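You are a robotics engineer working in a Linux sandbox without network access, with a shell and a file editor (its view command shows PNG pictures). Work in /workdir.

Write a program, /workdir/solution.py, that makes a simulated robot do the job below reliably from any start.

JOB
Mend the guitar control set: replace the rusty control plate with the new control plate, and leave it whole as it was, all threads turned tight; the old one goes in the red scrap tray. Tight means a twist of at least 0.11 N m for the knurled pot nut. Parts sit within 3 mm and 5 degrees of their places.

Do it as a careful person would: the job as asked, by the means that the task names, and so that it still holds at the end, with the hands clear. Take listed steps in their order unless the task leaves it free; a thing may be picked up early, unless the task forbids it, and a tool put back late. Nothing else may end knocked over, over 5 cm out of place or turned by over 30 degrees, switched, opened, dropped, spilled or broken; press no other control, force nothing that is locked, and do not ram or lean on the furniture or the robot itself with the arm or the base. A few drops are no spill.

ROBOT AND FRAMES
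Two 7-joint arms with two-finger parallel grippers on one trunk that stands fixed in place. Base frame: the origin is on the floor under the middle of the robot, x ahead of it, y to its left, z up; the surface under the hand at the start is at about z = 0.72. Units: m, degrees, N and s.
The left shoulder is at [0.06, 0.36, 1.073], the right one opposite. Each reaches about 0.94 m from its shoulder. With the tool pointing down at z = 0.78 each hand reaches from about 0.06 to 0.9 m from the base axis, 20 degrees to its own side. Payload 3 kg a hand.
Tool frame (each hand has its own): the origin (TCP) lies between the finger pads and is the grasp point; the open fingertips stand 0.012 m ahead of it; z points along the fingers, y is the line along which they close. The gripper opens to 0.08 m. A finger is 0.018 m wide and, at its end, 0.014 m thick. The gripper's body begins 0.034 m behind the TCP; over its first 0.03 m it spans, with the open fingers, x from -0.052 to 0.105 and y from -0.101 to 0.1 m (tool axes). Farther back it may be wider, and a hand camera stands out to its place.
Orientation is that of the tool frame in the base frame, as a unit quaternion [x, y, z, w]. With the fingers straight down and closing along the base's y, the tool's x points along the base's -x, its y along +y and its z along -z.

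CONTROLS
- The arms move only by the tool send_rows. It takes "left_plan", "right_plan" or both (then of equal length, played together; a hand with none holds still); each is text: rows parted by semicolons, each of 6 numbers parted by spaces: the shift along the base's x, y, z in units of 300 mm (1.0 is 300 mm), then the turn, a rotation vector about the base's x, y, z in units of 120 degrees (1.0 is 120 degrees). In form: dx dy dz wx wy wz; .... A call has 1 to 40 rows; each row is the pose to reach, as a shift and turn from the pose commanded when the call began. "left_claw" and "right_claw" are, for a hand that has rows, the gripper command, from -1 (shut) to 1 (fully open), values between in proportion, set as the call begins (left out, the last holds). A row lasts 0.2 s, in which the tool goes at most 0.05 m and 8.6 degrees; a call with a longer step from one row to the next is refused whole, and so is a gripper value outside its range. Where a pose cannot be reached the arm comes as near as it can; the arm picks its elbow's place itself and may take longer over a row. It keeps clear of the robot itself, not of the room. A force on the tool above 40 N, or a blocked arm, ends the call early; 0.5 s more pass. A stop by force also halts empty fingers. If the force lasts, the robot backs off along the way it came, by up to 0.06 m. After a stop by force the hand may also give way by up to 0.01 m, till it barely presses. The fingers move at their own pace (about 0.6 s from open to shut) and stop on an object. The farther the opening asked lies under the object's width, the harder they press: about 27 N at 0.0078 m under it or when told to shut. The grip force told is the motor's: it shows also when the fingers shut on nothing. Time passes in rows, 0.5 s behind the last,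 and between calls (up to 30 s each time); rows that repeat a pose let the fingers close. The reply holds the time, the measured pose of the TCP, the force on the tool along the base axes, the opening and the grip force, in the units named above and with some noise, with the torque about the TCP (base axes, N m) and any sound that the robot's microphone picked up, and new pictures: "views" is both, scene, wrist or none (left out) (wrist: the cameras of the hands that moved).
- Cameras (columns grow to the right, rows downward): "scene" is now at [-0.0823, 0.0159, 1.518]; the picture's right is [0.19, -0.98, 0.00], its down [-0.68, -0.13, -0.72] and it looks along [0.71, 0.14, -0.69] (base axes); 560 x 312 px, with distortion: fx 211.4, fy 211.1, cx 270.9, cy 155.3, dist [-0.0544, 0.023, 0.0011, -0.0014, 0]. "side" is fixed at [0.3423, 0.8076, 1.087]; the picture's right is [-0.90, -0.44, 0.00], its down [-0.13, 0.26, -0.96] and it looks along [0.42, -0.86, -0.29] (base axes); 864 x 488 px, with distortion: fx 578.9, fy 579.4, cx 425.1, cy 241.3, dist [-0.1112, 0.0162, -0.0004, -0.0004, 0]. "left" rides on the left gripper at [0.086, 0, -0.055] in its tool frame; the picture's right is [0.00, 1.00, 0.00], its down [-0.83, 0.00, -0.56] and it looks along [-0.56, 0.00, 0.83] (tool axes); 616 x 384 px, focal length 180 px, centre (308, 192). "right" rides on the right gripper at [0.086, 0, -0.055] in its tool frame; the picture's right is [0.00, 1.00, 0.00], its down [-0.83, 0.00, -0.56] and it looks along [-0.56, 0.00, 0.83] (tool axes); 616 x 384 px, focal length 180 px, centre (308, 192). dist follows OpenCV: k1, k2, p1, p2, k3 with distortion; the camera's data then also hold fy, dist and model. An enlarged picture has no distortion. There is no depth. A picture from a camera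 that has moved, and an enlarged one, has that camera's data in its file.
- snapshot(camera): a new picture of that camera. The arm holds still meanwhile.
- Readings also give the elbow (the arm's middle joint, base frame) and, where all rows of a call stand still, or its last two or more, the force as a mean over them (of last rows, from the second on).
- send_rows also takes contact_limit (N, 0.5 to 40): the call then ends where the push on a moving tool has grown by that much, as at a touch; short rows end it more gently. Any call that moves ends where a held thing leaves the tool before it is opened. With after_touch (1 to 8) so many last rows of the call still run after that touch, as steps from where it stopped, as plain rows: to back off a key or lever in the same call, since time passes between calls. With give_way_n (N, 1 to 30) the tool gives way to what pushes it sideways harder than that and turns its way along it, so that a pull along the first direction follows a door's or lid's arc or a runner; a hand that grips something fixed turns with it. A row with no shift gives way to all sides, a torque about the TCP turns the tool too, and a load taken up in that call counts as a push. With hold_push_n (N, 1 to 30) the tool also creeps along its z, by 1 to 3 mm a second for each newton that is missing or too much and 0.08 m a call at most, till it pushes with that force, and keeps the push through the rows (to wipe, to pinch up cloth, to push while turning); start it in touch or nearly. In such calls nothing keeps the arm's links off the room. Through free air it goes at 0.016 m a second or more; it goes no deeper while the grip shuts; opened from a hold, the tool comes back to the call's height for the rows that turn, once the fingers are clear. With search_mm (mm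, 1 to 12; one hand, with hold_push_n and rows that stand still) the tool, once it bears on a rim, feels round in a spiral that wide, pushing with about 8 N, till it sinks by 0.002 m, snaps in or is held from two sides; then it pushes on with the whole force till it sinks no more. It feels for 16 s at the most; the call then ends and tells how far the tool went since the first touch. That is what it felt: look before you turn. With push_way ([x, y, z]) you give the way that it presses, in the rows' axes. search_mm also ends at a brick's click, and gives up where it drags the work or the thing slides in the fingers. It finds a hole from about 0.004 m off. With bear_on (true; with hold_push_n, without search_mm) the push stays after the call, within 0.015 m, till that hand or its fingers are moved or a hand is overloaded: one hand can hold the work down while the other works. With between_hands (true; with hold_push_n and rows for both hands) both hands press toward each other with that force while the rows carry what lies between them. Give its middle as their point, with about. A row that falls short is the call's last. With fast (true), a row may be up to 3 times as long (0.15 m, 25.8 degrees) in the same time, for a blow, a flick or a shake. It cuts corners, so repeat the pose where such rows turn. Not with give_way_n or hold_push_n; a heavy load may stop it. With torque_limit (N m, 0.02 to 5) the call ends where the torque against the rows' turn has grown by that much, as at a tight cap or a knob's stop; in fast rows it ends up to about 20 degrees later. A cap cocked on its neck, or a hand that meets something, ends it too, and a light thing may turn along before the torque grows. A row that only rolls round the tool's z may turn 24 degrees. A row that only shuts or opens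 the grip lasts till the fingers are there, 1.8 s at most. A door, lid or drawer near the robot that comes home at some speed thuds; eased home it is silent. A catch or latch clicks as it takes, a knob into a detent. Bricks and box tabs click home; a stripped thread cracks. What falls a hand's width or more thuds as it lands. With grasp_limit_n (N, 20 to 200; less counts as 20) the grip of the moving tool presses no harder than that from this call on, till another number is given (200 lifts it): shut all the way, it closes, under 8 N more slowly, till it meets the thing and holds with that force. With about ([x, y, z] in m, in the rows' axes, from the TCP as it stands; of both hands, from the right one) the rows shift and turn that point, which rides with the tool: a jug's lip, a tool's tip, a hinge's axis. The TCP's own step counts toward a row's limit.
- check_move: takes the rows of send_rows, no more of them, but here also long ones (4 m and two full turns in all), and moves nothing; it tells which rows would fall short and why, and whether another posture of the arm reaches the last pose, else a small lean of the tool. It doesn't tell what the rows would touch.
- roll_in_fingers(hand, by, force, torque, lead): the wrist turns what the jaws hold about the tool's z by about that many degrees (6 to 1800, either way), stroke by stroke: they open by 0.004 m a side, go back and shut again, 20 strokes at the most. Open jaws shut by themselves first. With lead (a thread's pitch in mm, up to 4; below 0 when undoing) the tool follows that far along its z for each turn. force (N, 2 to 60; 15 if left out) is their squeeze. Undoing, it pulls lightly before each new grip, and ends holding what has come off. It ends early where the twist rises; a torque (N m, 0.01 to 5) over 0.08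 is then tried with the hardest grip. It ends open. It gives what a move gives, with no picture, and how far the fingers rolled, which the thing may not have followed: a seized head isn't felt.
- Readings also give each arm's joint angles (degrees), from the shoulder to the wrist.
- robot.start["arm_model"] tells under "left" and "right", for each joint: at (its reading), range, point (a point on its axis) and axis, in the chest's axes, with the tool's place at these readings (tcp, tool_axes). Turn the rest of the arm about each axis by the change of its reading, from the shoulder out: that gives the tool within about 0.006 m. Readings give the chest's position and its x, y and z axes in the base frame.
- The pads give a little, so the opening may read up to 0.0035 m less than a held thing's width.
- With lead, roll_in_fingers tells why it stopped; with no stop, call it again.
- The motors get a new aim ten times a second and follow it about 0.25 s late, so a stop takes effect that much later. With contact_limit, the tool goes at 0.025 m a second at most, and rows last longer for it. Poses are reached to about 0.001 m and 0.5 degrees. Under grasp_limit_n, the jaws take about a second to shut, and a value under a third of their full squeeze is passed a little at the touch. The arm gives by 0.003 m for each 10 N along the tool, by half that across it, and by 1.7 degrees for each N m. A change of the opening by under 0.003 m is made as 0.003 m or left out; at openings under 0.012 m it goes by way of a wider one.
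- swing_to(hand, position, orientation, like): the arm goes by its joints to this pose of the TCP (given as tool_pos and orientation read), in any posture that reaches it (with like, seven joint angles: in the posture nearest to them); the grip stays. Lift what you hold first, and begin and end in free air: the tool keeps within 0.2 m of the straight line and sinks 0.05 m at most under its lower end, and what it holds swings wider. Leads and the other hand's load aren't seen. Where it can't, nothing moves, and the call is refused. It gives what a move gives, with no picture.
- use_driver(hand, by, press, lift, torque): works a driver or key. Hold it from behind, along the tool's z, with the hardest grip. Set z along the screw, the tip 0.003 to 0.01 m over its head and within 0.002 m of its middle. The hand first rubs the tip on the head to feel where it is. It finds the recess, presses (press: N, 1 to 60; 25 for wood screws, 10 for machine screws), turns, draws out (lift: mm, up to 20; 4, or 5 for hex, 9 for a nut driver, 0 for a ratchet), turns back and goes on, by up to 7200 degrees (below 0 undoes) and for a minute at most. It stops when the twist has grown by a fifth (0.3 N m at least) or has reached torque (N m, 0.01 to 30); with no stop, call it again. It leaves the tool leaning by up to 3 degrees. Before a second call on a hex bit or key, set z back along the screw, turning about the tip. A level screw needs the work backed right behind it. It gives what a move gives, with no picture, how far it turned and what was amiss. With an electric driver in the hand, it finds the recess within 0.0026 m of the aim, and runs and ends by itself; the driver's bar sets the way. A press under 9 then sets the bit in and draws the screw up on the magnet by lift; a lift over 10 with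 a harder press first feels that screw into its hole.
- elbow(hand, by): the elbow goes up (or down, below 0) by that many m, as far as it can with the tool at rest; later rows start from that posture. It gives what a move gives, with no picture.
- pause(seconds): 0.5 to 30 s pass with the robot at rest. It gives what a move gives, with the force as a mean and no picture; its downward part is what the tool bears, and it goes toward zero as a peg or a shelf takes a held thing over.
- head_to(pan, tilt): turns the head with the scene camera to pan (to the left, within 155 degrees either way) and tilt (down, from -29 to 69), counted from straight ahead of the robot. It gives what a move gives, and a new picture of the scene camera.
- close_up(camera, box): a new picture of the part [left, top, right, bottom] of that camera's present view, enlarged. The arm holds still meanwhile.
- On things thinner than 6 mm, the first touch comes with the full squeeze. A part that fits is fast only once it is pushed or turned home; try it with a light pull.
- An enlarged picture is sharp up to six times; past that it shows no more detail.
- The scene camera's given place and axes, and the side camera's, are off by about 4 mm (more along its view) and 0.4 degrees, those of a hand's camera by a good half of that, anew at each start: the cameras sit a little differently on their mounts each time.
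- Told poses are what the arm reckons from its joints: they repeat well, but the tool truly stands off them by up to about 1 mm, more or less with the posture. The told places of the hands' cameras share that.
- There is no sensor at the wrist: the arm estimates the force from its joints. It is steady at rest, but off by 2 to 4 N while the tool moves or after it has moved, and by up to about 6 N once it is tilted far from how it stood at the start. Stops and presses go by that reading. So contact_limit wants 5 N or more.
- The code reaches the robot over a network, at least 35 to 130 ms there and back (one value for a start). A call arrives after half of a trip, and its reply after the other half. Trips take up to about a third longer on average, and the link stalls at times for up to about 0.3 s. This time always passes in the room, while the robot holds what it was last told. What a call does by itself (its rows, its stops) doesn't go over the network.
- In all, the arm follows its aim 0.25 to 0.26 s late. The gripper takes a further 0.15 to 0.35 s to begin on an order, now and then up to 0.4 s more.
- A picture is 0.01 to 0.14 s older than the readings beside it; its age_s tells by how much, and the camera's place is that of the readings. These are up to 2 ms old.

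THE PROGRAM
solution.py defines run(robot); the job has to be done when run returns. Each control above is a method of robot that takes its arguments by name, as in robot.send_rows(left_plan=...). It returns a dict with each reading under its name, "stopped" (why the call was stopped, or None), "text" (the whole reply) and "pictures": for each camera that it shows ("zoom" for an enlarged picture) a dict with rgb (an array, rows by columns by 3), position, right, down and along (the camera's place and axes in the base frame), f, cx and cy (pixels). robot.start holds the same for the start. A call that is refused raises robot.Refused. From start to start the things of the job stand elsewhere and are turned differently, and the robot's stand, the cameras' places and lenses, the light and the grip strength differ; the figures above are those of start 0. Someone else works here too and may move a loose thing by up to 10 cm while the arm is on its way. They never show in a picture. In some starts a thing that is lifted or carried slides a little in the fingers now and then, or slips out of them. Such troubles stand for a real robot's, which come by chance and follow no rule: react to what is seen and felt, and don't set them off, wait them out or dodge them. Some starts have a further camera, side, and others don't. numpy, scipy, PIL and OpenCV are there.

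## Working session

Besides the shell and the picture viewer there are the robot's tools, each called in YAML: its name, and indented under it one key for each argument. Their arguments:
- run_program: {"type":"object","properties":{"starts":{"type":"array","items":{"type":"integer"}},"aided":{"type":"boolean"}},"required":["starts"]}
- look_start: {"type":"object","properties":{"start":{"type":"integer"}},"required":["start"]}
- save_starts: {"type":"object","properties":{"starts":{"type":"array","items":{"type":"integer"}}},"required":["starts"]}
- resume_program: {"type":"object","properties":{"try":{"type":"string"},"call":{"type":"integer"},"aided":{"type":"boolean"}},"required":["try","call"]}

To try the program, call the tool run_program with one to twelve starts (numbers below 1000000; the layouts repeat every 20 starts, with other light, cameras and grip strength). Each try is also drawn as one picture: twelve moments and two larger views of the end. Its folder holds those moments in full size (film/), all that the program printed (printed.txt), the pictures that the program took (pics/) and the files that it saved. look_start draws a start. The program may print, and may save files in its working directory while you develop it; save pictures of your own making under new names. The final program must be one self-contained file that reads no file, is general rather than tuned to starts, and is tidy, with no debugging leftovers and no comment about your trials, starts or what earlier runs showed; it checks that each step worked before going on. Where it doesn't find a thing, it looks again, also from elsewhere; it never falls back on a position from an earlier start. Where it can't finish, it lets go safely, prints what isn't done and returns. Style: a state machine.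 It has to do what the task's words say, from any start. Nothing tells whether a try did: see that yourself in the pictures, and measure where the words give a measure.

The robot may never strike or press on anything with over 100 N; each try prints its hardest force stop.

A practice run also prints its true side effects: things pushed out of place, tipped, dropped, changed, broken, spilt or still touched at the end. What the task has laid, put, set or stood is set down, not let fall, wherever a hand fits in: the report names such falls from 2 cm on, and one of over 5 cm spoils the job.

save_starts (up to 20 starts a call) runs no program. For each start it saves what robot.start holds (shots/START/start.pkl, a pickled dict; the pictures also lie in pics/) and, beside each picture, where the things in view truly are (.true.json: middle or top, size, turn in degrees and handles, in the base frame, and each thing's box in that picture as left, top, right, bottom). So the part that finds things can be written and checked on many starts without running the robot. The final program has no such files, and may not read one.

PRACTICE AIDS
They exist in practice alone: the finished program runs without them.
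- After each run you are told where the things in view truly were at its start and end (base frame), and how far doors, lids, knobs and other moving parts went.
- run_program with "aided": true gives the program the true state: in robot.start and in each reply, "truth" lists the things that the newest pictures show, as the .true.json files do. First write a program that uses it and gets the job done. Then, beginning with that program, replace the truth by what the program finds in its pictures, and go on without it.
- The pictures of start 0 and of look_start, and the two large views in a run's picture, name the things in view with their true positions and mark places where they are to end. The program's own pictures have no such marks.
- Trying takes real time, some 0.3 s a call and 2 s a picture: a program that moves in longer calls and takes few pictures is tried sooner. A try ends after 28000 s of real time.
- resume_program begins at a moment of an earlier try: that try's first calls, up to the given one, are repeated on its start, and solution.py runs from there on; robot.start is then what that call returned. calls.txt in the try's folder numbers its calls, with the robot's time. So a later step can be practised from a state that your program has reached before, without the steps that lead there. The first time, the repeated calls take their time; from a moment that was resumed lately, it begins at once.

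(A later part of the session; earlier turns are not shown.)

View /tmp/m.png

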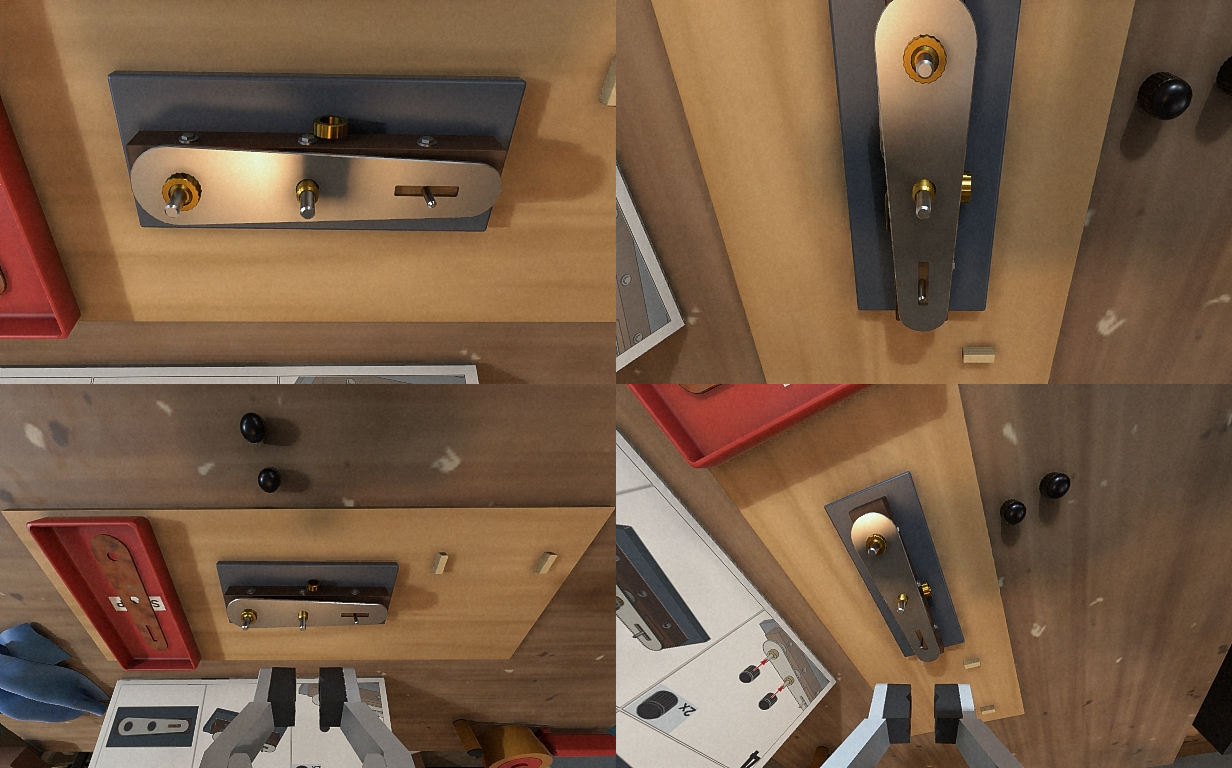

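```bash
cd /workdir/dev; ls; cat build.sh; wc -l src/*.py
```

```text
build.sh
data.py
e1.py
e2.py
e3.py
e4.py
e5.py
e6.py
fall.pkl
fall_data.py
g1.pkl
g1.py
g2.py
g3.py
g4.py
g5.py
g6.py
lib0.py
mont.py
p1.py
p2.py
picks.py
rd.py
show.sh
slips.py
src
src_c4
src_c6
sub.py
sw.py
sw2.py
sw3.py
t1.py
t2.py
t3.py
t4.py
t5.py
t6.py
t7.py
tw.py
v1.py
vis0.py
#!/bin/bash
cd /workdir/dev/src
B="a_head.py b_vision.py c_arm.py d_bench.py e_job.py"
if [ "$1" = final ]; then cat $B > /workdir/solution.py
else cat $B z_hooks.py "$@" > /workdir/solution.py; fi
python3 -m py_compile /workdir/solution.py && wc -l /workdir/solution.py; rm -rf /workdir/__pycache__
python3 -m pyflakes /workdir/solution.py 2>/dev/null | head
  179 src/a_head.py
  253 src/b_vision.py
  162 src/c_arm.py
  224 src/d_bench.py
  629 src/e_job.py
   12 src/x1.py
    9 src/x2.py
   26 src/x3.py
   16 src/x4.py
   37 src/x5.py
   15 src/x6.py
   95 src/z_hooks.py
 1657 total
```

```bash
cd /workdir/dev; cat src/a_head.py src/b_vision.py
```

```text
"""Replace the rusty plate of a guitar control set.

A state machine pulls the two knobs, undoes the two nuts, lays the old plate in the scrap tray, fits the new plate,
tightens the nuts and pushes the knobs home. Things are found by fitting their outlines to the hand cameras' pictures.

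Lengths are in metres and angles in degrees. A pose is (x, y, z, roll, pitch, yaw) in the base frame. A hand's heading
is the level direction in which its camera looks; the fingers close across it.
"""
from collections import Counter, namedtuple
from contextlib import suppress
from enum import Enum

import cv2
import numpy as np
from scipy.spatial.transform import Rotation, Slerp

MM = 0.001
UP = np.array([0.0, 0.0, 1.0])
TABLE_Z = 0.72
BOARD_Z = TABLE_Z + 9 * MM
CLEAR_Z = BOARD_Z + 0.097
CELL = 2 * MM
FREE_BEHIND, PLATE_LANE = 0.135, 0.11

FINGERS_DOWN = Rotation.from_quat([0, 1, 0, 0])
CAMERA_PLACE = np.array([0.086, 0.0, -0.055])
CAMERA_AXES = np.array([[0, 1, 0], [-0.8268, 0, -0.5625], [-0.5625, 0, 0.8268]])
CAMERA_FOCAL, CAMERA_HALF = 180.0, np.array([308, 192])
FINGERTIP, PLAY = 12.5 * MM, 10 * MM
WRIST_BACK, WRIST_REACH = 0.21, 0.79
LEAN_BACK, LEAN_AHEAD = -20, 38

POTS = (58 * MM, 4 * MM)
PLATE_SEAT, NUT_SEAT, THREAD_TOP, KNOB_SEAT, SHAFT_TOP = 41 * MM, 43 * MM, 48 * MM, 51 * MM, 64 * MM
BASE_TOP, BUSH_WIDTH, KNOB_RADIUS, KNOB_HEIGHT, TRAY_FLOOR = 10.55 * MM, 9.5 * MM, 9.7 * MM, 19.8 * MM, 4 * MM
LEAD = 0.8 * MM / 360
STROKE, THREAD_STROKES = 270.0, 8
NUT_SQUEEZE, KNOB_PUSH = 36, 26


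# ---------------------------------------------------------------- geometry

def wrap(angle, period=360.0):
    return (angle + period / 2) % period - period / 2


def direction(angle):
    return np.array([np.cos(np.radians(angle)), np.sin(np.radians(angle)), 0.0])


def bearing(vector):
    return float(np.degrees(np.arctan2(vector[1], vector[0])))


def apart(a, b):
    """Level distance between two points."""
    return float(np.hypot(a[0] - b[0], a[1] - b[1]))


def yawed(angle):
    return Rotation.from_euler("z", angle, degrees=True)


def turn_of(pose):
    return Rotation.from_euler("xyz", pose[3:], degrees=True)


def pose_of(position, turn):
    return np.r_[position, turn.as_euler("xyz", degrees=True)]


def tilt(pose):
    return float(np.degrees(np.arccos(np.clip(turn_of(pose).apply(UP)[2], -1, 1))))


def level_pose(position, yaw=0.0):
    return np.r_[position[:3], 0.0, 0.0, yaw]


def hand_pose(position, heading, lean=0.0):
    """Fingers down; a lean tips the wrist toward the heading."""
    return pose_of(position, yawed(heading) * FINGERS_DOWN * Rotation.from_euler("y", lean, degrees=True))


def raised(pose, height):
    return pose + [0, 0, height, 0, 0, 0]


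def compose(outer, inner):
    return pose_of(point_on(outer, *inner[:3]), turn_of(outer) * turn_of(inner))


def inverse(pose):
    back = turn_of(pose).inv()
    return pose_of(-back.apply(pose[:3]), back)


def point_on(pose, along=0.0, across=0.0, height=0.0):
    return pose[:3] + turn_of(pose).apply([along, across, height])


# ---------------------------------------------------------------- shapes
# A shape is a list of (kind, vertices), nearest the camera first. A "solid" shows its silhouette and hides what
# follows, a "cover" only hides, and a "loop" is a closed edge. The builders take millimetres.

def ring(radius, z, along=0.0, corners=32):
    angles = np.linspace(0, 2 * np.pi, corners, endpoint=False)
    return np.c_[along + radius * np.cos(angles), radius * np.sin(angles), np.full(corners, z)] * MM


def lathe(*profile):
    return np.vstack([ring(radius, z) for radius, z in profile])


def rectangle(length, width, z, along=0.0):
    return np.array([[along + x * length / 2, y * width / 2, z] for x, y in ((1, 1), (-1, 1), (-1, -1), (1, -1))]) * MM


def block(length, width, bottom, top, bevel=0.0):
    return np.vstack([rectangle(length, width, bottom), rectangle(length, width, top - bevel),
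                      rectangle(length - 2 * bevel, width - 2 * bevel, top)])


def hull(points):
    return points[cv2.convexHull(points[:, :2].astype(np.float32), returnPoints=False)[:, 0]]


def shifted(shape, along=0.0, height=0.0):
    return [(kind, vertices + [along, 0, height]) for kind, vertices in shape]


def placed(shape, pose):
    turn = turn_of(pose).as_matrix()
    return [(kind, vertices @ turn.T + pose[:3]) for kind, vertices in shape]


def fingers(opening):
    """What the gripper hides, in the tool frame."""
    half = opening / MM / 2
    sections = ((-0.5, 15, 9.7, 12.5), (-0.5, 15, 9.7, -8), (3, 28, 12, -30), (0, 30, 12, -46))
    covers = [np.array([[x * depth, side * (half + y), z] for inner, outer, depth, z in pair
                        for x in (-1, 1) for y in (inner, outer)]) * MM
              for side in (-1, 1) for pair in zip(sections, sections[1:])]
    return [("cover", vertices) for vertices in covers + [block(50, 200, -50, -38)]]


def gripper_points(opening):
    """Points all through the fingers, the gripper's body and the wrist, in the tool frame."""
    half = opening / MM / 2
    boxes = (np.mgrid[-9:9:4j, half:half + 14:3j, -8:10:3j], np.mgrid[-12:12:4j, half:half + 28:5j, -34:-20:2j],
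             np.mgrid[-52:105:24j, 0:101:15j, -64:-34:4j], np.mgrid[-55:55:14j, 0:55:7j, -200:-64:14j])
    points = np.vstack([box.reshape(3, -1).T for box in boxes]) * MM
    return np.vstack([points, points * [1, -1, 1]])


PLATE_RIM = hull(np.vstack([ring(18.8, 2, 62.05, 48), ring(12.8, 2, -68.1, 48)]))
PLATE_CUTS = [ring(5.05, 2, 58), ring(5.05, 2, 4), rectangle(27.9, 5, 2, -48.2)]
PLATE = [("loop", cut) for cut in PLATE_CUTS] + [("solid", np.vstack([PLATE_RIM, PLATE_RIM - 2 * MM * UP]))]
KNOB = [("solid", lathe((9.7, 0), (9.7, 11.8), (9.0, 15.2), (7.1, 17.9), (4.9, 19.3), (2.6, 19.8)))]
NUT = [("loop", ring(5.2, 6)), ("loop", ring(7.8, 6)), ("solid", lathe((7.8, 0), (7.8, 6)))]
SHAFT = [("loop", ring(2.15, 64)), ("solid", lathe((3, 50), (3, 63.2), (2.15, 64)))]
BUSH = [("solid", lathe((4.75, 43), (4.75, 50)))]
STAND = [("cover", block(170, 32, 9, 41)), ("solid", block(189.3, 78.9, 0, 10.55, 0.4))]
TRAY = [("loop", rectangle(194, 94, 21)), ("solid", block(199.4, 99.4, 0, 20.6))]
TRAY_WALLS = [("cover", block(*size, 0, 21) + way * MM * np.array(place))
              for size, place in (((200, 3), (0, 48.5, 0)), ((3, 100), (98.5, 0, 0))) for way in (-1, 1)]
LEVER = [("cover", block(28, 6, 41, 62) - [48.2 * MM, 0, 0])]
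BOARD = [("cover", block(210, 580, -9, 0) + [10 * MM, 0, 0])]
RIBS = [("cover", block(8, 24, -9, 0) + [along * MM, 0, 0]) for along in (-55, 55)]

# What a search looks for: level outlines, and weights on log red, green and blue that tell the thing from the bench.
Look = namedtuple("Look", "outlines tint cell yaw_period")
HOLDER_LOOK = Look([rectangle(190, 80, 9), PLATE_RIM + PLATE_SEAT * UP], (-1, 0, 0.3), 2.5 * MM, 360)
TRAY_LOOK = Look([rectangle(198, 98, 20)], (1, -1, 0), 2.5 * MM, 180)
NEW_LOOK = Look([PLATE_RIM], (-1, 0, 1), 2 * MM, 360)
RUSTY_LOOK = Look([PLATE_RIM], (1, -1.4, 0), 2 * MM, 360)
KNOB_LOOK = Look([ring(11, 10)], (-0.5, 0, 0), 1.5 * MM, 1)
NUT_LOOK = Look([ring(7.8, 5), ring(5.2, 6)], (0, 0, -1), 0.7 * MM, 1)


# ---------------------------------------------------------------- vision

class View:
    """A hand camera's picture with the pose of the hand that took it."""

    def __init__(self, picture, hand, opening, mount):
        self.image = cv2.GaussianBlur(np.asarray(picture["rgb"], np.float32)[..., :3], (0, 0), 0.8)
        self.focal, self.centre = picture["f"], np.array([picture["cx"], picture["cy"]]) - 0.5
        self.hand = hand
        self.set_mount(mount)
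        self.open_sight = np.ones(self.image.shape[:2], np.uint8)
        self.block_out(fingers(opening), hand)

    def block_out(self, shape, pose):
        for _, vertices in placed(shape, pose):
            hide(self.open_sight, self.project(vertices))

    def set_mount(self, mount):
        """The mount is the camera's shift and rotation vector from its nominal place, in the tool frame."""
        self.eye = point_on(self.hand, *(CAMERA_PLACE + mount[:3]))
        self.axes = CAMERA_AXES @ (turn_of(self.hand) * Rotation.from_rotvec(mount[3:], degrees=True)).as_matrix().T

    def project(self, points):
        seen = (points - self.eye) @ self.axes.T
        return self.focal * seen[..., :2] / np.maximum(seen[..., 2:], 1e-3) + self.centre

    def same_sight(self, pose, z):
        """The pose, shifted along its line of sight to the height z."""
        return np.r_[self.eye + (pose[:3] - self.eye) * (z - self.eye[2]) / (pose[2] - self.eye[2]), pose[3:]]

    def colours(self, pixels):
        pixels = pixels.astype(np.float32)
        return cv2.remap(self.image, pixels[..., 0], pixels[..., 1], cv2.INTER_LINEAR, borderMode=cv2.BORDER_REPLICATE)

    def shows(self, pixels, sight=None):
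        sight = self.open_sight if sight is None else sight
        inner = np.clip(pixels, 3, np.array(sight.shape[::-1]) - 4)
        index = inner.round().astype(int)
        return (inner == pixels).all(-1) & (sight[index[..., 1], index[..., 0]] > 0)

    def overhead(self, grid, z):
        """The picture laid on the level plane at z, and where it is valid."""
        pixels = self.project(np.dstack([grid, np.full(grid.shape[:2], z)]))
        valid = cv2.erode(self.shows(pixels).astype(np.uint8), np.ones((3, 3), np.uint8))
        return self.colours(pixels), valid.astype(np.float32)


def hide(sight, pixels):
    outline = cv2.convexHull(np.clip(pixels, -5000, 5000).round().astype(np.int32))
    cv2.fillConvexPoly(sight, outline, 0)
    cv2.polylines(sight, [outline], True, 0, 4)


def stations(line, spacing):
    """Even steps along a line: their segments, shares of those, and normals."""
    steps = np.diff(line, axis=0)
    lengths = np.linalg.norm(steps, axis=1) + 1e-9
    run = np.r_[0, np.cumsum(lengths)]
    marks = np.arange(min(spacing, run[-1]) / 2, min(run[-1], 2000 * spacing), spacing)
    segment = np.clip(np.searchsorted(run, marks) - 1, 0, len(steps) - 1)
    normals = steps[segment][:, ::-1] * [1, -1] / lengths[segment, None]
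    return segment, ((marks - run[segment]) / lengths[segment])[:, None], normals


def visible_edges(view, shape, pose):
    """Points on the edges that the view should show, in the shape's frame, and their normals in the picture."""
    sight, points, normals = view.open_sight.copy(), [], []
    for (kind, own), (_, vertices) in zip(shape, placed(shape, pose)):
        pixels = view.project(vertices)
        order = np.arange(len(own))
        if kind != "loop":
            order = cv2.convexHull(pixels.astype(np.float32), returnPoints=False)[:, 0]
        if kind != "cover":
            order = np.r_[order, order[0]]
            segment, share, across = stations(pixels[order], 4.0)
            spots = own[order[segment]] * (1 - share) + own[order[segment + 1]] * share
            shown = view.shows(view.project(pose[:3] + turn_of(pose).apply(spots)), sight)
            points.append(spots[shown])
            normals.append(across[shown])
        if kind != "loop":
            hide(sight, pixels)
    return np.vstack(points), np.vstack(normals)


def nearest_edges(view, pixels, normals, reach):
    """How far along each normal the picture has an edge, and how clear that edge is."""
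    if not len(pixels):
        return np.zeros(0), np.zeros(0)
    offsets = np.arange(-reach - 1.5, reach + 1.6, 0.5)
    colours = view.colours(pixels[:, None] + normals[:, None] * offsets[None, :, None])
    slope = np.linalg.norm(colours[:, 4:] - colours[:, :-4], axis=2)
    contrast = slope / (np.linalg.norm(colours[:, 2:-2], axis=2) + 60)
    before, here, after, offsets = slope[:, :-2], slope[:, 1:-1], slope[:, 2:], offsets[3:-3]
    merit = np.minimum(contrast[:, 1:-1], 0.25) ** 0.7 * (here >= before) * (here > after)
    best = np.arange(len(pixels)), (merit * np.exp(-(offsets / reach) ** 2)).argmax(1)
    fine = 0.25 * (before - after)[best] / np.minimum((before - 2 * here + after)[best], -1e-6)
    found = merit[best] > 0
    return found * (offsets[best[1]] + fine), found * np.clip(contrast[:, 1:-1][best] / 0.12, 0, 1)


def fit(views, shape, pose, spread, reaches=(12, 8, 6, 4, 3, 2, 2), mount=None):
    """Moves a pose, within its spread, till the shape's edges lie on the pictures' edges.

    Returns the pose and the share of the edges that the pictures confirm. A mount that is given is fitted too,
    in place.
    """
    first = np.r_[pose, [] if mount is None else mount]
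    spread = np.r_[spread, [] if mount is None else [3 * MM] * 3 + [0.4] * 3]
    state, free = first.copy(), np.flatnonzero(spread)

    def pixels_at(values, edges):
        for view in views if mount is not None else ():
            view.set_mount(values[6:])
        turn = turn_of(values[:6]).as_matrix()
        return [view.project(points @ turn.T + values[:3]) for view, (points, _) in zip(views, edges)]

    for reach in reaches:
        edges = [visible_edges(view, shape, state[:6]) for view in views]
        normals = np.vstack([across for _, across in edges])
        if len(normals) < 15:
            return np.array(pose, float), 0.0
        pixels = pixels_at(state, edges)
        misses, clarity = np.hstack([nearest_edges(view, spots, across, reach)
                                     for view, spots, (_, across) in zip(views, pixels, edges)])
        nudged = [np.vstack(pixels_at(state + nudge, edges)) for nudge in 1e-3 * np.diag(spread)[free]]
        slopes = np.array([((spots - np.vstack(pixels)) * normals).sum(1) / 1e-3 for spots in nudged]).T
        step, strayed = np.zeros(len(free)), (state - first)[free] / spread[free]
        for softness in (reach / 2, reach / 3, reach / 4, reach / 4):
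            weights = clarity / (1 + ((misses - slopes @ step) / max(softness, 0.6)) ** 2) ** 2 / 4
            step = np.linalg.solve(slopes.T @ (slopes * weights[:, None]) + np.eye(len(free)),
                                   slopes.T @ (weights * misses) - strayed)
        state[free] += step * spread[free]
        pixels_at(state, edges)
    if mount is not None:
        mount[:] = state[6:]
    return state[:6], float(np.mean(clarity * (abs(misses - slopes @ step) < 1.2)))


def best_fit(views, shape, guesses, spread):
    """The best fit from several guesses; the first one stands unless another is clearly better."""
    results = [fit(views, shape, guess, spread) for guess in guesses]
    best = max(results, key=lambda result: result[1])
    return best if best[1] > results[0][1] + 0.03 else results[0]


def level_grid(centre, radius, cell):
    steps = np.arange(-radius, radius + cell / 2, cell)
    return np.dstack(np.meshgrid(centre[0] + steps, centre[1] + steps))


def level_maps(views, grid, z):
    """The views' mean log colours on a level plane, their edges (strength and doubled direction), and what they show."""
    logs, edges, count = 0.0, 0.0, 0.0
    for view in views:
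        colours, valid = view.overhead(grid, z)
        colours, valid = np.log(colours + 20), valid[..., None]
        down, across = np.gradient(colours, axis=(0, 1))
        xx, yy, xy = (across ** 2).sum(2), (down ** 2).sum(2), (across * down).sum(2)
        edges = edges + np.dstack([xx - yy, 2 * xy]) / (xx + yy + 0.008)[..., None] * valid
        logs, count = logs + colours * valid, count + valid
    share = 1 / np.maximum(count, 1)
    return logs * share, cv2.GaussianBlur(edges * share, (0, 0), 1.0), np.minimum(count[..., 0], 1)


def stencils(outline, yaw, cell):
    """The edges of an outline that is turned by yaw, the area within it and a band round it."""
    size = int(np.linalg.norm(outline[:, :2], axis=1).max() / cell) + 6
    line = yawed(yaw).apply(np.vstack([outline, outline[0]]))[:, :2] / cell + size
    segment, share, normals = stations(line, 0.5)
    column, row = (line[segment] * (1 - share) + line[segment + 1] * share).round().astype(int).T
    edges = np.zeros((2 * size + 1, 2 * size + 1, 2), np.float32)
    np.add.at(edges, (row, column), np.c_[normals[:, 0] ** 2 - normals[:, 1] ** 2, 2 * normals.prod(1)])
    area = cv2.fillConvexPoly(np.zeros(edges.shape[:2], np.float32), line.round().astype(np.int32), 1.0)
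    band = cv2.dilate(area, np.ones((9, 9), np.uint8)) - cv2.dilate(area, np.ones((3, 3), np.uint8))
    return edges / len(segment), area / area.sum(), band / band.sum()


def overlap(field, stencil):
    return cv2.filter2D(field.astype(np.float32), -1, stencil, borderType=cv2.BORDER_CONSTANT)


def candidates(views, look, centre, radius, count=3):
    """The likeliest level poses, at the centre's height, of a thing with that look, each with its merit."""
    grid = level_grid(centre, radius, look.cell)
    maps = [level_maps(views, grid, centre[2] + outline[0, 2]) for outline in look.outlines]
    logs, _, shown = maps[0]
    tint = logs @ look.tint
    tint = (tint - np.median(tint[shown > 0])) * shown if shown.any() else shown
    merit, best_yaw = np.full(shown.shape, -1.0), np.zeros(shown.shape)
    for yaw in range(0, look.yaw_period, 5):
        edges, areas, bands = zip(*(stencils(outline, yaw, look.cell) for outline in look.outlines))
        match = sum(overlap(field[..., k], stencil[..., k])
                    for (_, field, _), stencil in zip(maps, edges) for k in (0, 1)) / len(maps)
        match += 0.4 * np.tanh(overlap(tint, areas[0] - bands[0]) / 0.5)
        best_yaw[match > merit] = wrap(yaw)
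        merit = np.maximum(merit, match)
    found = []
    for _ in range(count):
        index = np.unravel_index(merit.argmax(), merit.shape)
        found.append((level_pose(np.r_[grid[index], centre[2]], best_yaw[index]), float(merit[index])))
        merit[np.linalg.norm(grid - grid[index], axis=2) < 14 * look.cell] = -1.0
    return found



def edge_distances(view):
    """For each of twelve directions, how far every pixel is from an edge that faces that way."""
    logs = 100 * np.log(view.image + 20)
    across, down = (cv2.Sobel(logs, cv2.CV_32F, *order) for order in ((1, 0), (0, 1)))
    edges = (cv2.Canny(across.astype(np.int16), down.astype(np.int16), 25, 50, L2gradient=True) > 0) & (view.open_sight > 0)
    doubled = np.arctan2(2 * (across * down).sum(2), (across ** 2 - down ** 2).sum(2))
    blanks = [~edges | (np.cos(doubled - way * np.pi / 6) < 0.82) for way in range(12)]
    return np.array([cv2.distanceTransform(blank.astype(np.uint8), cv2.DIST_L2, 3) for blank in blanks])


def fallen_plate_poses(views, last, scatter, ground):
    """Likely poses of a plate that lies anyhow near its last pose, above the heights that ground() gives.

    Random poses climb toward the pictures' edges, and the best ones are kept.
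    """
    spots, ahead = [], []
    for outline, spacing in [(PLATE_RIM, 11.4 * MM)] + [(cut, 10 * MM) for cut in PLATE_CUTS]:
        line = np.vstack([outline, outline[0]])
        segment, share, normals = stations(line[:, :2], spacing)
        spots.append(line[segment] * (1 - share) + line[segment + 1] * share)
        ahead.append(spots[-1] + MM * np.cross(UP, np.c_[normals, np.zeros(len(normals))]))
    spots, ahead, maps = np.vstack(spots), np.vstack(ahead), [edge_distances(view) for view in views]
    weights, on_rim = np.where(abs(spots[:, 0]) > 66 * MM, 3, 1), (abs(spots[:, 1]) > 6 * MM)

    def score(poses, reach):
        turns = Rotation.from_euler("xyz", poses[:, 3:], degrees=True).as_matrix().transpose(0, 2, 1)
        points = poses[:, None, :3] + spots @ turns
        total = -1.0 * len(views) * (ground(points) > points[..., 2] + reach / 2 * MM) @ on_rim
        for view, distances in zip(views, maps):
            pixels = view.project(points)
            along = view.project(poses[:, None, :3] + ahead @ turns) - pixels
            way = np.round(np.arctan2(along[..., 0], -along[..., 1]) * 12 / np.pi).astype(int) % 12
            index = np.clip(pixels, 0, np.array(distances.shape[:0:-1]) - 1).round().astype(int)
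            total += np.maximum(1 - distances[way, index[..., 1], index[..., 0]] / reach, 0) @ weights
        return total

    random = np.random.default_rng(0)
    poses = random.normal([*last[:2], 0, 0, 0, last[5]], [scatter, scatter, 0, 32, 8, scatter / MM], (50000, 6))
    poses[:, 2] = random.uniform(TABLE_Z, BOARD_Z + SHAFT_TOP + 5 * MM, len(poses))
    for reach, keep in ((12, 600), (9, 300), (7, 150), (5, 80), (4, 40)):
        poses = poses[np.argsort(-score(poses, reach))[:keep]]
        for _ in range(3):
            steps = random.normal(0, np.array([4 * MM] * 3 + [14, 4, 4]) * (reach - 2) / 10, (12, keep, 6))
            trials = np.concatenate([[poses], poses + steps])
            trials[..., 3] = np.clip(trials[..., 3], -90, 90)
            poses = trials[score(trials.reshape(-1, 6), reach).reshape(-1, keep).argmax(0), np.arange(keep)]
    return poses[np.argsort(-score(poses, 3))]
```

```bash
cd /workdir/dev; cat src/c_arm.py src/d_bench.py
```

```text
# ---------------------------------------------------------------- motion

class Setback(Exception):
    """A step went wrong; another attempt may mend it."""


class Arm:
    """One arm with its gripper and camera. Moves are planned from the measured pose."""

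    def __init__(self, robot, name):
        self.robot, self.name = robot, name
        self.side = 1 if name == "left" else -1
        self.shoulder = np.array([0.06, 0.36 * self.side, 1.073])
        self.mount, self.calibrated, self.snaps = np.zeros(6), False, 0
        self.pose = self.opening = self.squeeze = self.load = None
        self.read(robot.start)

    def read(self, reply):
        self.pose = pose_of(reply[f"{self.name}_tool_pos"], Rotation.from_quat(reply[f"{self.name}_orientation"]))
        self.opening, self.squeeze = reply[f"{self.name}_width"], reply[f"{self.name}_grip_force"]
        self.load = -reply[f"{self.name}_force"][2]
        self.snaps += "snap" in reply["text"]
        return reply

    @property
    def gripping(self):
        return self.squeeze > 5 and self.opening > 1.2 * MM

    def neutral(self, position):
        """The heading that puts the last joint in the middle of its range."""
        return bearing(position[:3] - self.shoulder) - 54 * self.side

    def heading(self, pose):
        return self.neutral(pose) + wrap(bearing(turn_of(pose).apply([-1, 0, 0])) - self.neutral(pose))

    def stretch(self, pose):
        return apart(point_on(pose, height=-WRIST_BACK), self.shoulder)

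    def effort(self, pose):
        """How awkward a pose is for the arm; infinite out of its reach."""
        stretch, swing = self.stretch(pose), abs(self.heading(pose) - self.neutral(pose))
        return 10 * stretch + swing / 50 if stretch < WRIST_REACH and swing < 155 else np.inf

    def drawn_in(self, pose):
        """The pose, shifted toward the shoulder as far as is needed to reach it."""
        excess = max(self.stretch(pose) - WRIST_REACH + 0.01, 0)
        return pose + np.r_[excess * direction(bearing(self.shoulder - pose[:3])), 0, 0, 0]

    def play(self, rows, opening=None, **limits):
        """Runs rows of shifts and rotation vectors; tells whether the call was stopped."""
        scaled = np.asarray(rows, float) / ([0.3] * 3 + [120] * 3)
        order = {f"{self.name}_plan": "; ".join(" ".join(f"{value:.6f}" for value in row) for row in scaled)}
        if opening is not None:
            order[f"{self.name}_claw"] = float(np.clip(opening / 0.04 - 1, -1, 1))
        return bool(self.read(self.robot.send_rows(**order, **limits))["stopped"])

    def rest(self, opening=None, **limits):
        self.play([np.zeros(6)], opening, **limits)

    def move(self, goal, pace=0.04, **options):
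        """Goes straight to a pose through free air, turning the way that the last joint allows."""
        first, last = self.heading(self.pose), self.heading(goal)
        ends = yawed(-first) * turn_of(self.pose), yawed(-last) * turn_of(goal)
        tilts = Slerp([0, 1], Rotation.from_quat([end.as_quat() for end in ends]))
        angle = abs(last - first) + np.degrees((ends[1] * ends[0].inv()).magnitude())
        shift = goal[:3] - self.pose[:3]
        count = int(np.ceil(max(np.linalg.norm(shift) / pace, angle / 8, 1)))
        shares = np.arange(1, min(count, 21) + 1) / count
        turns = [yawed(first + share * (last - first)) * tilts(share) * turn_of(self.pose).inv() for share in shares]
        rows = [np.r_[share * shift, turn.as_rotvec(degrees=True)] for share, turn in zip(shares, turns)]
        intended = self.pose[:3] + rows[-1][:3]
        if self.play(rows + rows[-1:] * 2, **options):
            raise Setback(f"the {self.name} hand was stopped on its way")
        if np.linalg.norm(self.pose[:3] - intended) > 6 * MM:
            raise Setback(f"the {self.name} hand fell short of its aim")
        if count > len(rows):
            self.move(goal, pace, **options)

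    def settle(self, goal, tolerance=0.5 * MM):
        for _ in range(2):
            if np.linalg.norm(goal[:3] - self.pose[:3]) > tolerance:
                self.move(goal)

    def travel(self, goal):
        """Goes to a pose by way of a height that clears the work."""
        turn = np.degrees((turn_of(goal) * turn_of(self.pose).inv()).magnitude())
        if apart(goal, self.pose) > 8 * MM or turn > 5:
            self.rise_to(CLEAR_Z)
            self.move(raised(goal, max(CLEAR_Z - goal[2], 0)), 0.025 if self.gripping else 0.04)
        self.approach(goal)

    def approach(self, goal):
        """Goes straight to a pose near the work, ready to stop at a touch."""
        if np.linalg.norm(goal[:3] - self.pose[:3]) > 2 * MM:
            self.move(goal, 0.025, contact_limit=12)

    def rise_to(self, z):
        if self.pose[2] < z - 2 * MM:
            self.move(raised(self.pose, z - self.pose[2]), 0.02)

    def lift(self, height, pace=4 * MM, **limits):
        """Shifts up, or down if the height is negative; tells whether the call was stopped."""
        count = int(np.ceil(abs(height) / pace))
        return self.play(np.outer(np.arange(1, count + 1) / count, [0, 0, height, 0, 0, 0]), **limits)

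    def hoist(self, height, pace=4 * MM):
        """Lifts what the fingers hold; tells whether it came free, and puts it back if it did not."""
        before = self.pose[2]
        self.lift(height, pace, contact_limit=20)
        if self.gripping and self.load > 7:
            self.lift(before - self.pose[2], contact_limit=20)
            return False
        return True

    def feel(self, depth, force=5):
        """Creeps down; tells whether it touched something."""
        return self.lift(-depth, 1 * MM, contact_limit=force)

    def descend(self, goal):
        """Goes down to a pose below, where nothing should be met."""
        self.settle(raised(goal, self.pose[2] - goal[2]))
        self.move(goal, 5 * MM, contact_limit=9)

    def roll(self, angle, rise=0.0):
        """Turns about the upright fingers."""
        count = max(int(np.ceil(abs(angle) / 23)), 1)
        if self.play(np.outer(np.arange(1, count + 1) / count, [0, 0, rise, 0, 0, angle])):
            raise Setback(f"the {self.name} hand was stopped as it turned")

    def slips_round(self):
        """Turns clockwise in short steps; tells whether the fingers ride over the corners of what they hold."""
        openings = []
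        for step in range(14):
            self.roll(-10)
            openings.append(self.opening)
            if step > 4 and np.ptp(openings) > 0.65 * MM and openings[-1] - openings[-2] > 0.2 * MM:
                return True
        return False

    def yields_to_pull(self):
        """Pulls lightly at what the fingers hold; tells whether it comes along."""
        before = self.pose[2]
        self.lift(2 * MM)
        if self.pose[2] - before > 1.2 * MM:
            return True
        self.lift(-2 * MM)
        return False

    def look(self, target, zoom):
        """An enlarged picture round a point."""
        seen = CAMERA_AXES @ (compose(inverse(self.pose), level_pose(target))[:3] - CAMERA_PLACE)
        half = CAMERA_HALF / zoom
        middle = np.clip(CAMERA_HALF + CAMERA_FOCAL * seen[:2] / max(seen[2], 0.01), half, 2 * CAMERA_HALF - half)
        box = [int(round(value)) for value in np.r_[middle - half, middle + half]]
        picture = self.robot.close_up(camera=self.name, box=box)["pictures"]["zoom"]
        return View(picture, self.pose, self.opening, self.mount)

    def withdraw(self):
        self.rise_to(CLEAR_Z + 0.05)
        self.move(hand_pose([0.42, 0.45 * self.side, 1.0], 0), opening=0.08)


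# ---------------------------------------------------------------- the things

State = Enum("State", "SURVEY FIND PULL_KNOB UNDO_NUT PICK_UP PARK DRAG_PLATE SCRAP_PLATE CHECK_TRAY FIT_PLATE "
                      "START_NUT TIGHTEN_NUT FIT_KNOB PRESS_KNOB INSPECT RECOVER GIVE_UP END")
Status = Enum("Status", "FAST SEATED HELD LOOSE SCRAPPED")


class Thing:
    """Something on the bench. Its pose is that of the middle of its underside.

    The pictures have to confirm least_share of its edges where it is expected, and sure_share where it is sought.
    """
    zoom, least_share, sure_share = 1.5, 0.35, 0.45
    spread = search_spread = (4 * MM, 4 * MM, 0, 0, 0, 3)
    levels = (BOARD_Z, TABLE_Z)
    fitted = False

    def __init__(self, name, look):
        self.name, self.look = name, look
        self.pose, self.lost = None, False

    @property
    def bulk(self):
        """The shape that the hand has to keep clear of."""
        return self.shape

    def postures(self, pose):
        """The ways in which it may lie where a search puts it."""
        return [pose + [0, 0, 0, 0, 0, way] for way in (0, 180)]


class Tray(Thing):
    shape, bulk, zoom = TRAY, TRAY_WALLS, 1.4


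class Holder(Thing):
    zoom, least_share, sure_share = 2, 0.55, 0.62

    def __init__(self, knobs, nuts, plates):
        super().__init__("holder", HOLDER_LOOK)
        self.pots, self.plates = list(zip(knobs, nuts)), plates

    @property
    def shape(self):
        shape = []
        for knob, nut in self.pots:
            shape += placed(KNOB, knob.seat) if knob.fitted else shifted(SHAFT, knob.seat[0])
            shape += placed(NUT, nut.seat) if nut.fitted else shifted(BUSH, nut.seat[0])
        for plate in self.plates:
            shape += placed(PLATE, plate.seat) if plate.fitted else []
        return shape + STAND

    @property
    def bulk(self):
        return self.shape + LEVER

    @property
    def facing(self):
        """The heading square to the holder that looks away from the robot."""
        return wrap(self.pose[5] + 90, 180)

    def depth(self, places):
        """How far places lie behind the holder."""
        return (places[..., :2] - self.pose[:2]) @ direction(self.facing)[:2]


class Part(Thing):
    """A thing that has a seat on the holder.

    One that is askew is to be put down and taken anew; one that is hemmed in has kept the fingers from gripping it.
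    """
    levels = (BOARD_Z, TABLE_Z, BOARD_Z + TRAY_FLOOR, BOARD_Z + BASE_TOP, BOARD_Z + NUT_SEAT)
    zoom, least_share, sure_share, lean_limit = 2.5, 0.52, 0.62, 3
    bores, slides = (0,), [(drop, 0) for drop in (0, 3, 6, 9, 12, -3, -6)]
    grip_spread = (0.5 * MM, 0.5 * MM, 3 * MM, 0, 0, 0)

    def __init__(self, name, look, seat, status=Status.FAST):
        super().__init__(name, look)
        self.seat, self.status = level_pose(seat), status
        self.in_hand, self.askew, self.hemmed_in = None, False, False

    @property
    def fitted(self):
        return self.status in (Status.FAST, Status.SEATED)

    @property
    def lean(self):
        """The lean of the hand that keeps the held part upright."""
        up = turn_of(self.in_hand).apply(UP)
        return float(np.degrees(np.arctan2(up[0], -up[2])))

    def fills(self, opening):
        """Whether fingers that are shut to this opening can be holding the part."""
        return abs(opening - self.width) < max(2.5 * MM, self.width / 8)

    def postures(self, pose):
        return [pose]

    def grips(self, pose, heading):
        """Poses of the hand that take the part at that pose, each with its drawback."""
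        return [(abs(turn) / 10 + 2 * abs(lean) + 4 * abs(shift),
                 hand_pose(pose[:3] + self.handle + shift * MM * direction(heading + turn), heading + turn, lean))
                for turn in range(-165, 181, 15) for lean in (0, -10, -20, 10, 20, 30) for shift in (0, -5, 5)]


class Knob(Part):
    shape, width, handle, perches = KNOB, 18.5 * MM, 14 * MM * UP, (0.5 * MM,)
    search_spread = spread = (4 * MM, 4 * MM, 0, 0, 0, 15)
    take_off, put_on, fasten = State.PULL_KNOB, State.FIT_KNOB, State.PRESS_KNOB

    def postures(self, pose):
        middle = pose[:3] + KNOB_RADIUS * UP
        return [pose] + [np.r_[middle - KNOB_HEIGHT / 2 * direction(yaw - 90), 90, 0, yaw] for yaw in range(0, 360, 30)]

    def grips(self, pose, heading):
        if tilt(pose) < 45:
            return super().grips(pose, heading)
        place, dome = point_on(pose, height=8 * MM) + 6 * MM * UP, bearing(turn_of(pose).apply(UP))
        return [(0, hand_pose(place, dome, LEAN_AHEAD)), (0, hand_pose(place, dome + 180, LEAN_BACK))]


class Nut(Part):
    shape, width, handle, perches = NUT, 14.4 * MM, 13.2 * MM * UP, (THREAD_TOP - NUT_SEAT, 7 * MM)
    take_off, put_on, fasten = State.UNDO_NUT, State.START_NUT, State.TIGHTEN_NUT


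class Plate(Part):
    shape, width, handle, perches = PLATE, 32.9 * MM, np.array([POTS[1], 0, 7.6 * MM]), (0, 4 * MM, 9 * MM)
    zoom, lean_limit = 1.5, 25
    bores, slides = POTS, [(drop, pitch) for drop in (0, 3) for pitch in (0, -7, 7)]
    search_spread, grip_spread = (4 * MM, 4 * MM, 4 * MM, 3, 3, 3), (3 * MM, 3 * MM, 3 * MM, 2, 3, 3)
    take_off, put_on = State.PICK_UP, State.FIT_PLATE
    postures = Thing.postures

    @property
    def rolled(self):
        return abs(self.pose[3]) > 9

    def grips(self, pose, heading):
        unrolled = pose * [1, 1, 1, 0, 1, 1]
        return [(abs(lean) + 2 * abs(shift), compose(unrolled, hand_pose(self.handle + [shift * MM, 0, 0], way, lean)))
                for way in (0, 180) for lean in range(-16, 17, 2) for shift in (0, -14, 14, -28, 28)]

    def touches(self):
        """Poses of the hand that have the shut fingertips on the plate's face, each with its drawback."""
        return [(abs(lean) + abs(along) / 2 + 2 * abs(across),
                 hand_pose(point_on(self.pose, along * MM, across * MM, 2 * MM) + FINGERTIP * UP, self.pose[5] + way, lean))
                for along in (0, -25, 25, 50) for across in (0, -8, 8) for way in range(0, 360, 45) for lean in (0, -15, 15, 30)]


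class Bench:
    """What is known of the things, the board that they stand on and the rack on which the new plate lay."""

    def __init__(self):
        pots = list(zip(("outer", "middle"), POTS))
        self.knobs = [Knob(f"{name} knob", KNOB_LOOK, [along, 0, KNOB_SEAT]) for name, along in pots]
        self.nuts = [Nut(f"{name} nut", NUT_LOOK, [along, 0, NUT_SEAT]) for name, along in pots]
        self.old = Plate("rusty plate", RUSTY_LOOK, [0, 0, PLATE_SEAT])
        self.new = Plate("new plate", NEW_LOOK, [0, 0, PLATE_SEAT], Status.LOOSE)
        self.holder = Holder(self.knobs, self.nuts, [self.old, self.new])
        self.tray = Tray("scrap tray", TRAY_LOOK)
        self.parts = self.knobs + self.nuts + [self.old, self.new]
        self.things = [self.holder, self.tray] + self.parts
        self.board = self.rack = None

    @property
    def held(self):
        return next((part for part in self.parts if part.status is Status.HELD), None)

    def seat(self, part):
        return compose(self.holder.pose, part.seat)

    def where(self, thing):
        return self.seat(thing) if thing.fitted else thing.pose

    def goals(self, part):
        """The poses at which the part may end."""
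        if part is self.old:
            return [compose(self.tray.pose, level_pose(TRAY_FLOOR * UP, way)) for way in (0, 180)]
        return [self.seat(part) + [0, 0, 0, 0, 0, way] for way in ((0,) if part is self.new else (0, 120, 240))]

    def others(self, thing):
        """The other things that stand in known places."""
        return [other for other in self.things
                if other not in (thing, self.held) and not other.lost and self.where(other) is not None]

    def lies_on_holder(self, part):
        return part.status is Status.LOOSE and all(abs(compose(inverse(self.holder.pose), part.pose)[:2]) < (0.11, 0.05))

    def in_tray(self, plate):
        """Whether all of a plate lies within the tray's walls."""
        place = compose(inverse(self.tray.pose), plate.pose)
        return place[2] < 12 * MM and np.all(abs(placed(PLATE, place)[-1][1][:, :2]) < (0.1, 0.05))

    def undone(self):
        return ([] if self.old.status is Status.SCRAPPED else [self.old]) + [
            part for part in [self.new] + self.nuts + self.knobs if part.status is not Status.FAST]


class Relief:
    """The height of what stands round a part at some pose, bare and with a margin at its sides."""

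    def __init__(self, bench, part, pose):
        self.corner = pose[:2] - 0.32
        self.floor = placed(part.shape, pose)[-1][1][:, 2].min() + 2.5 * MM
        self.bare = np.full((640, 640), TABLE_Z, np.float32)
        bodies = placed(BOARD, bench.board) + placed(RIBS, bench.rack)
        bodies += [body for other in bench.others(part) for body in placed(other.bulk, bench.where(other))]
        for _, vertices in sorted(bodies, key=lambda body: body[1][:, 2].max()):
            outline = cv2.convexHull(((vertices[:, :2] - self.corner) / MM).round().astype(np.int32))
            cv2.fillConvexPoly(self.bare, outline, float(vertices[:, 2].max()))
        self.padded = cv2.dilate(self.bare, cv2.getStructuringElement(cv2.MORPH_ELLIPSE, (9, 9)))

    def heights(self, points, padded=False):
        index = np.clip(((points[..., :2] - self.corner) / MM).round().astype(int), 0, len(self.bare) - 1)
        return (self.padded if padded else self.bare)[index[..., 1], index[..., 0]]

    def clashes(self, points, pose):
        """How badly a body at that pose runs into things: a point inside them counts 1, a point near them less."""
        points = pose[:3] + turn_of(pose).apply(points)
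        z = np.maximum(points[:, 2], self.floor)
        return np.sum(self.heights(points) > z) + np.sum(self.heights(points, padded=True) > z) / 20
```

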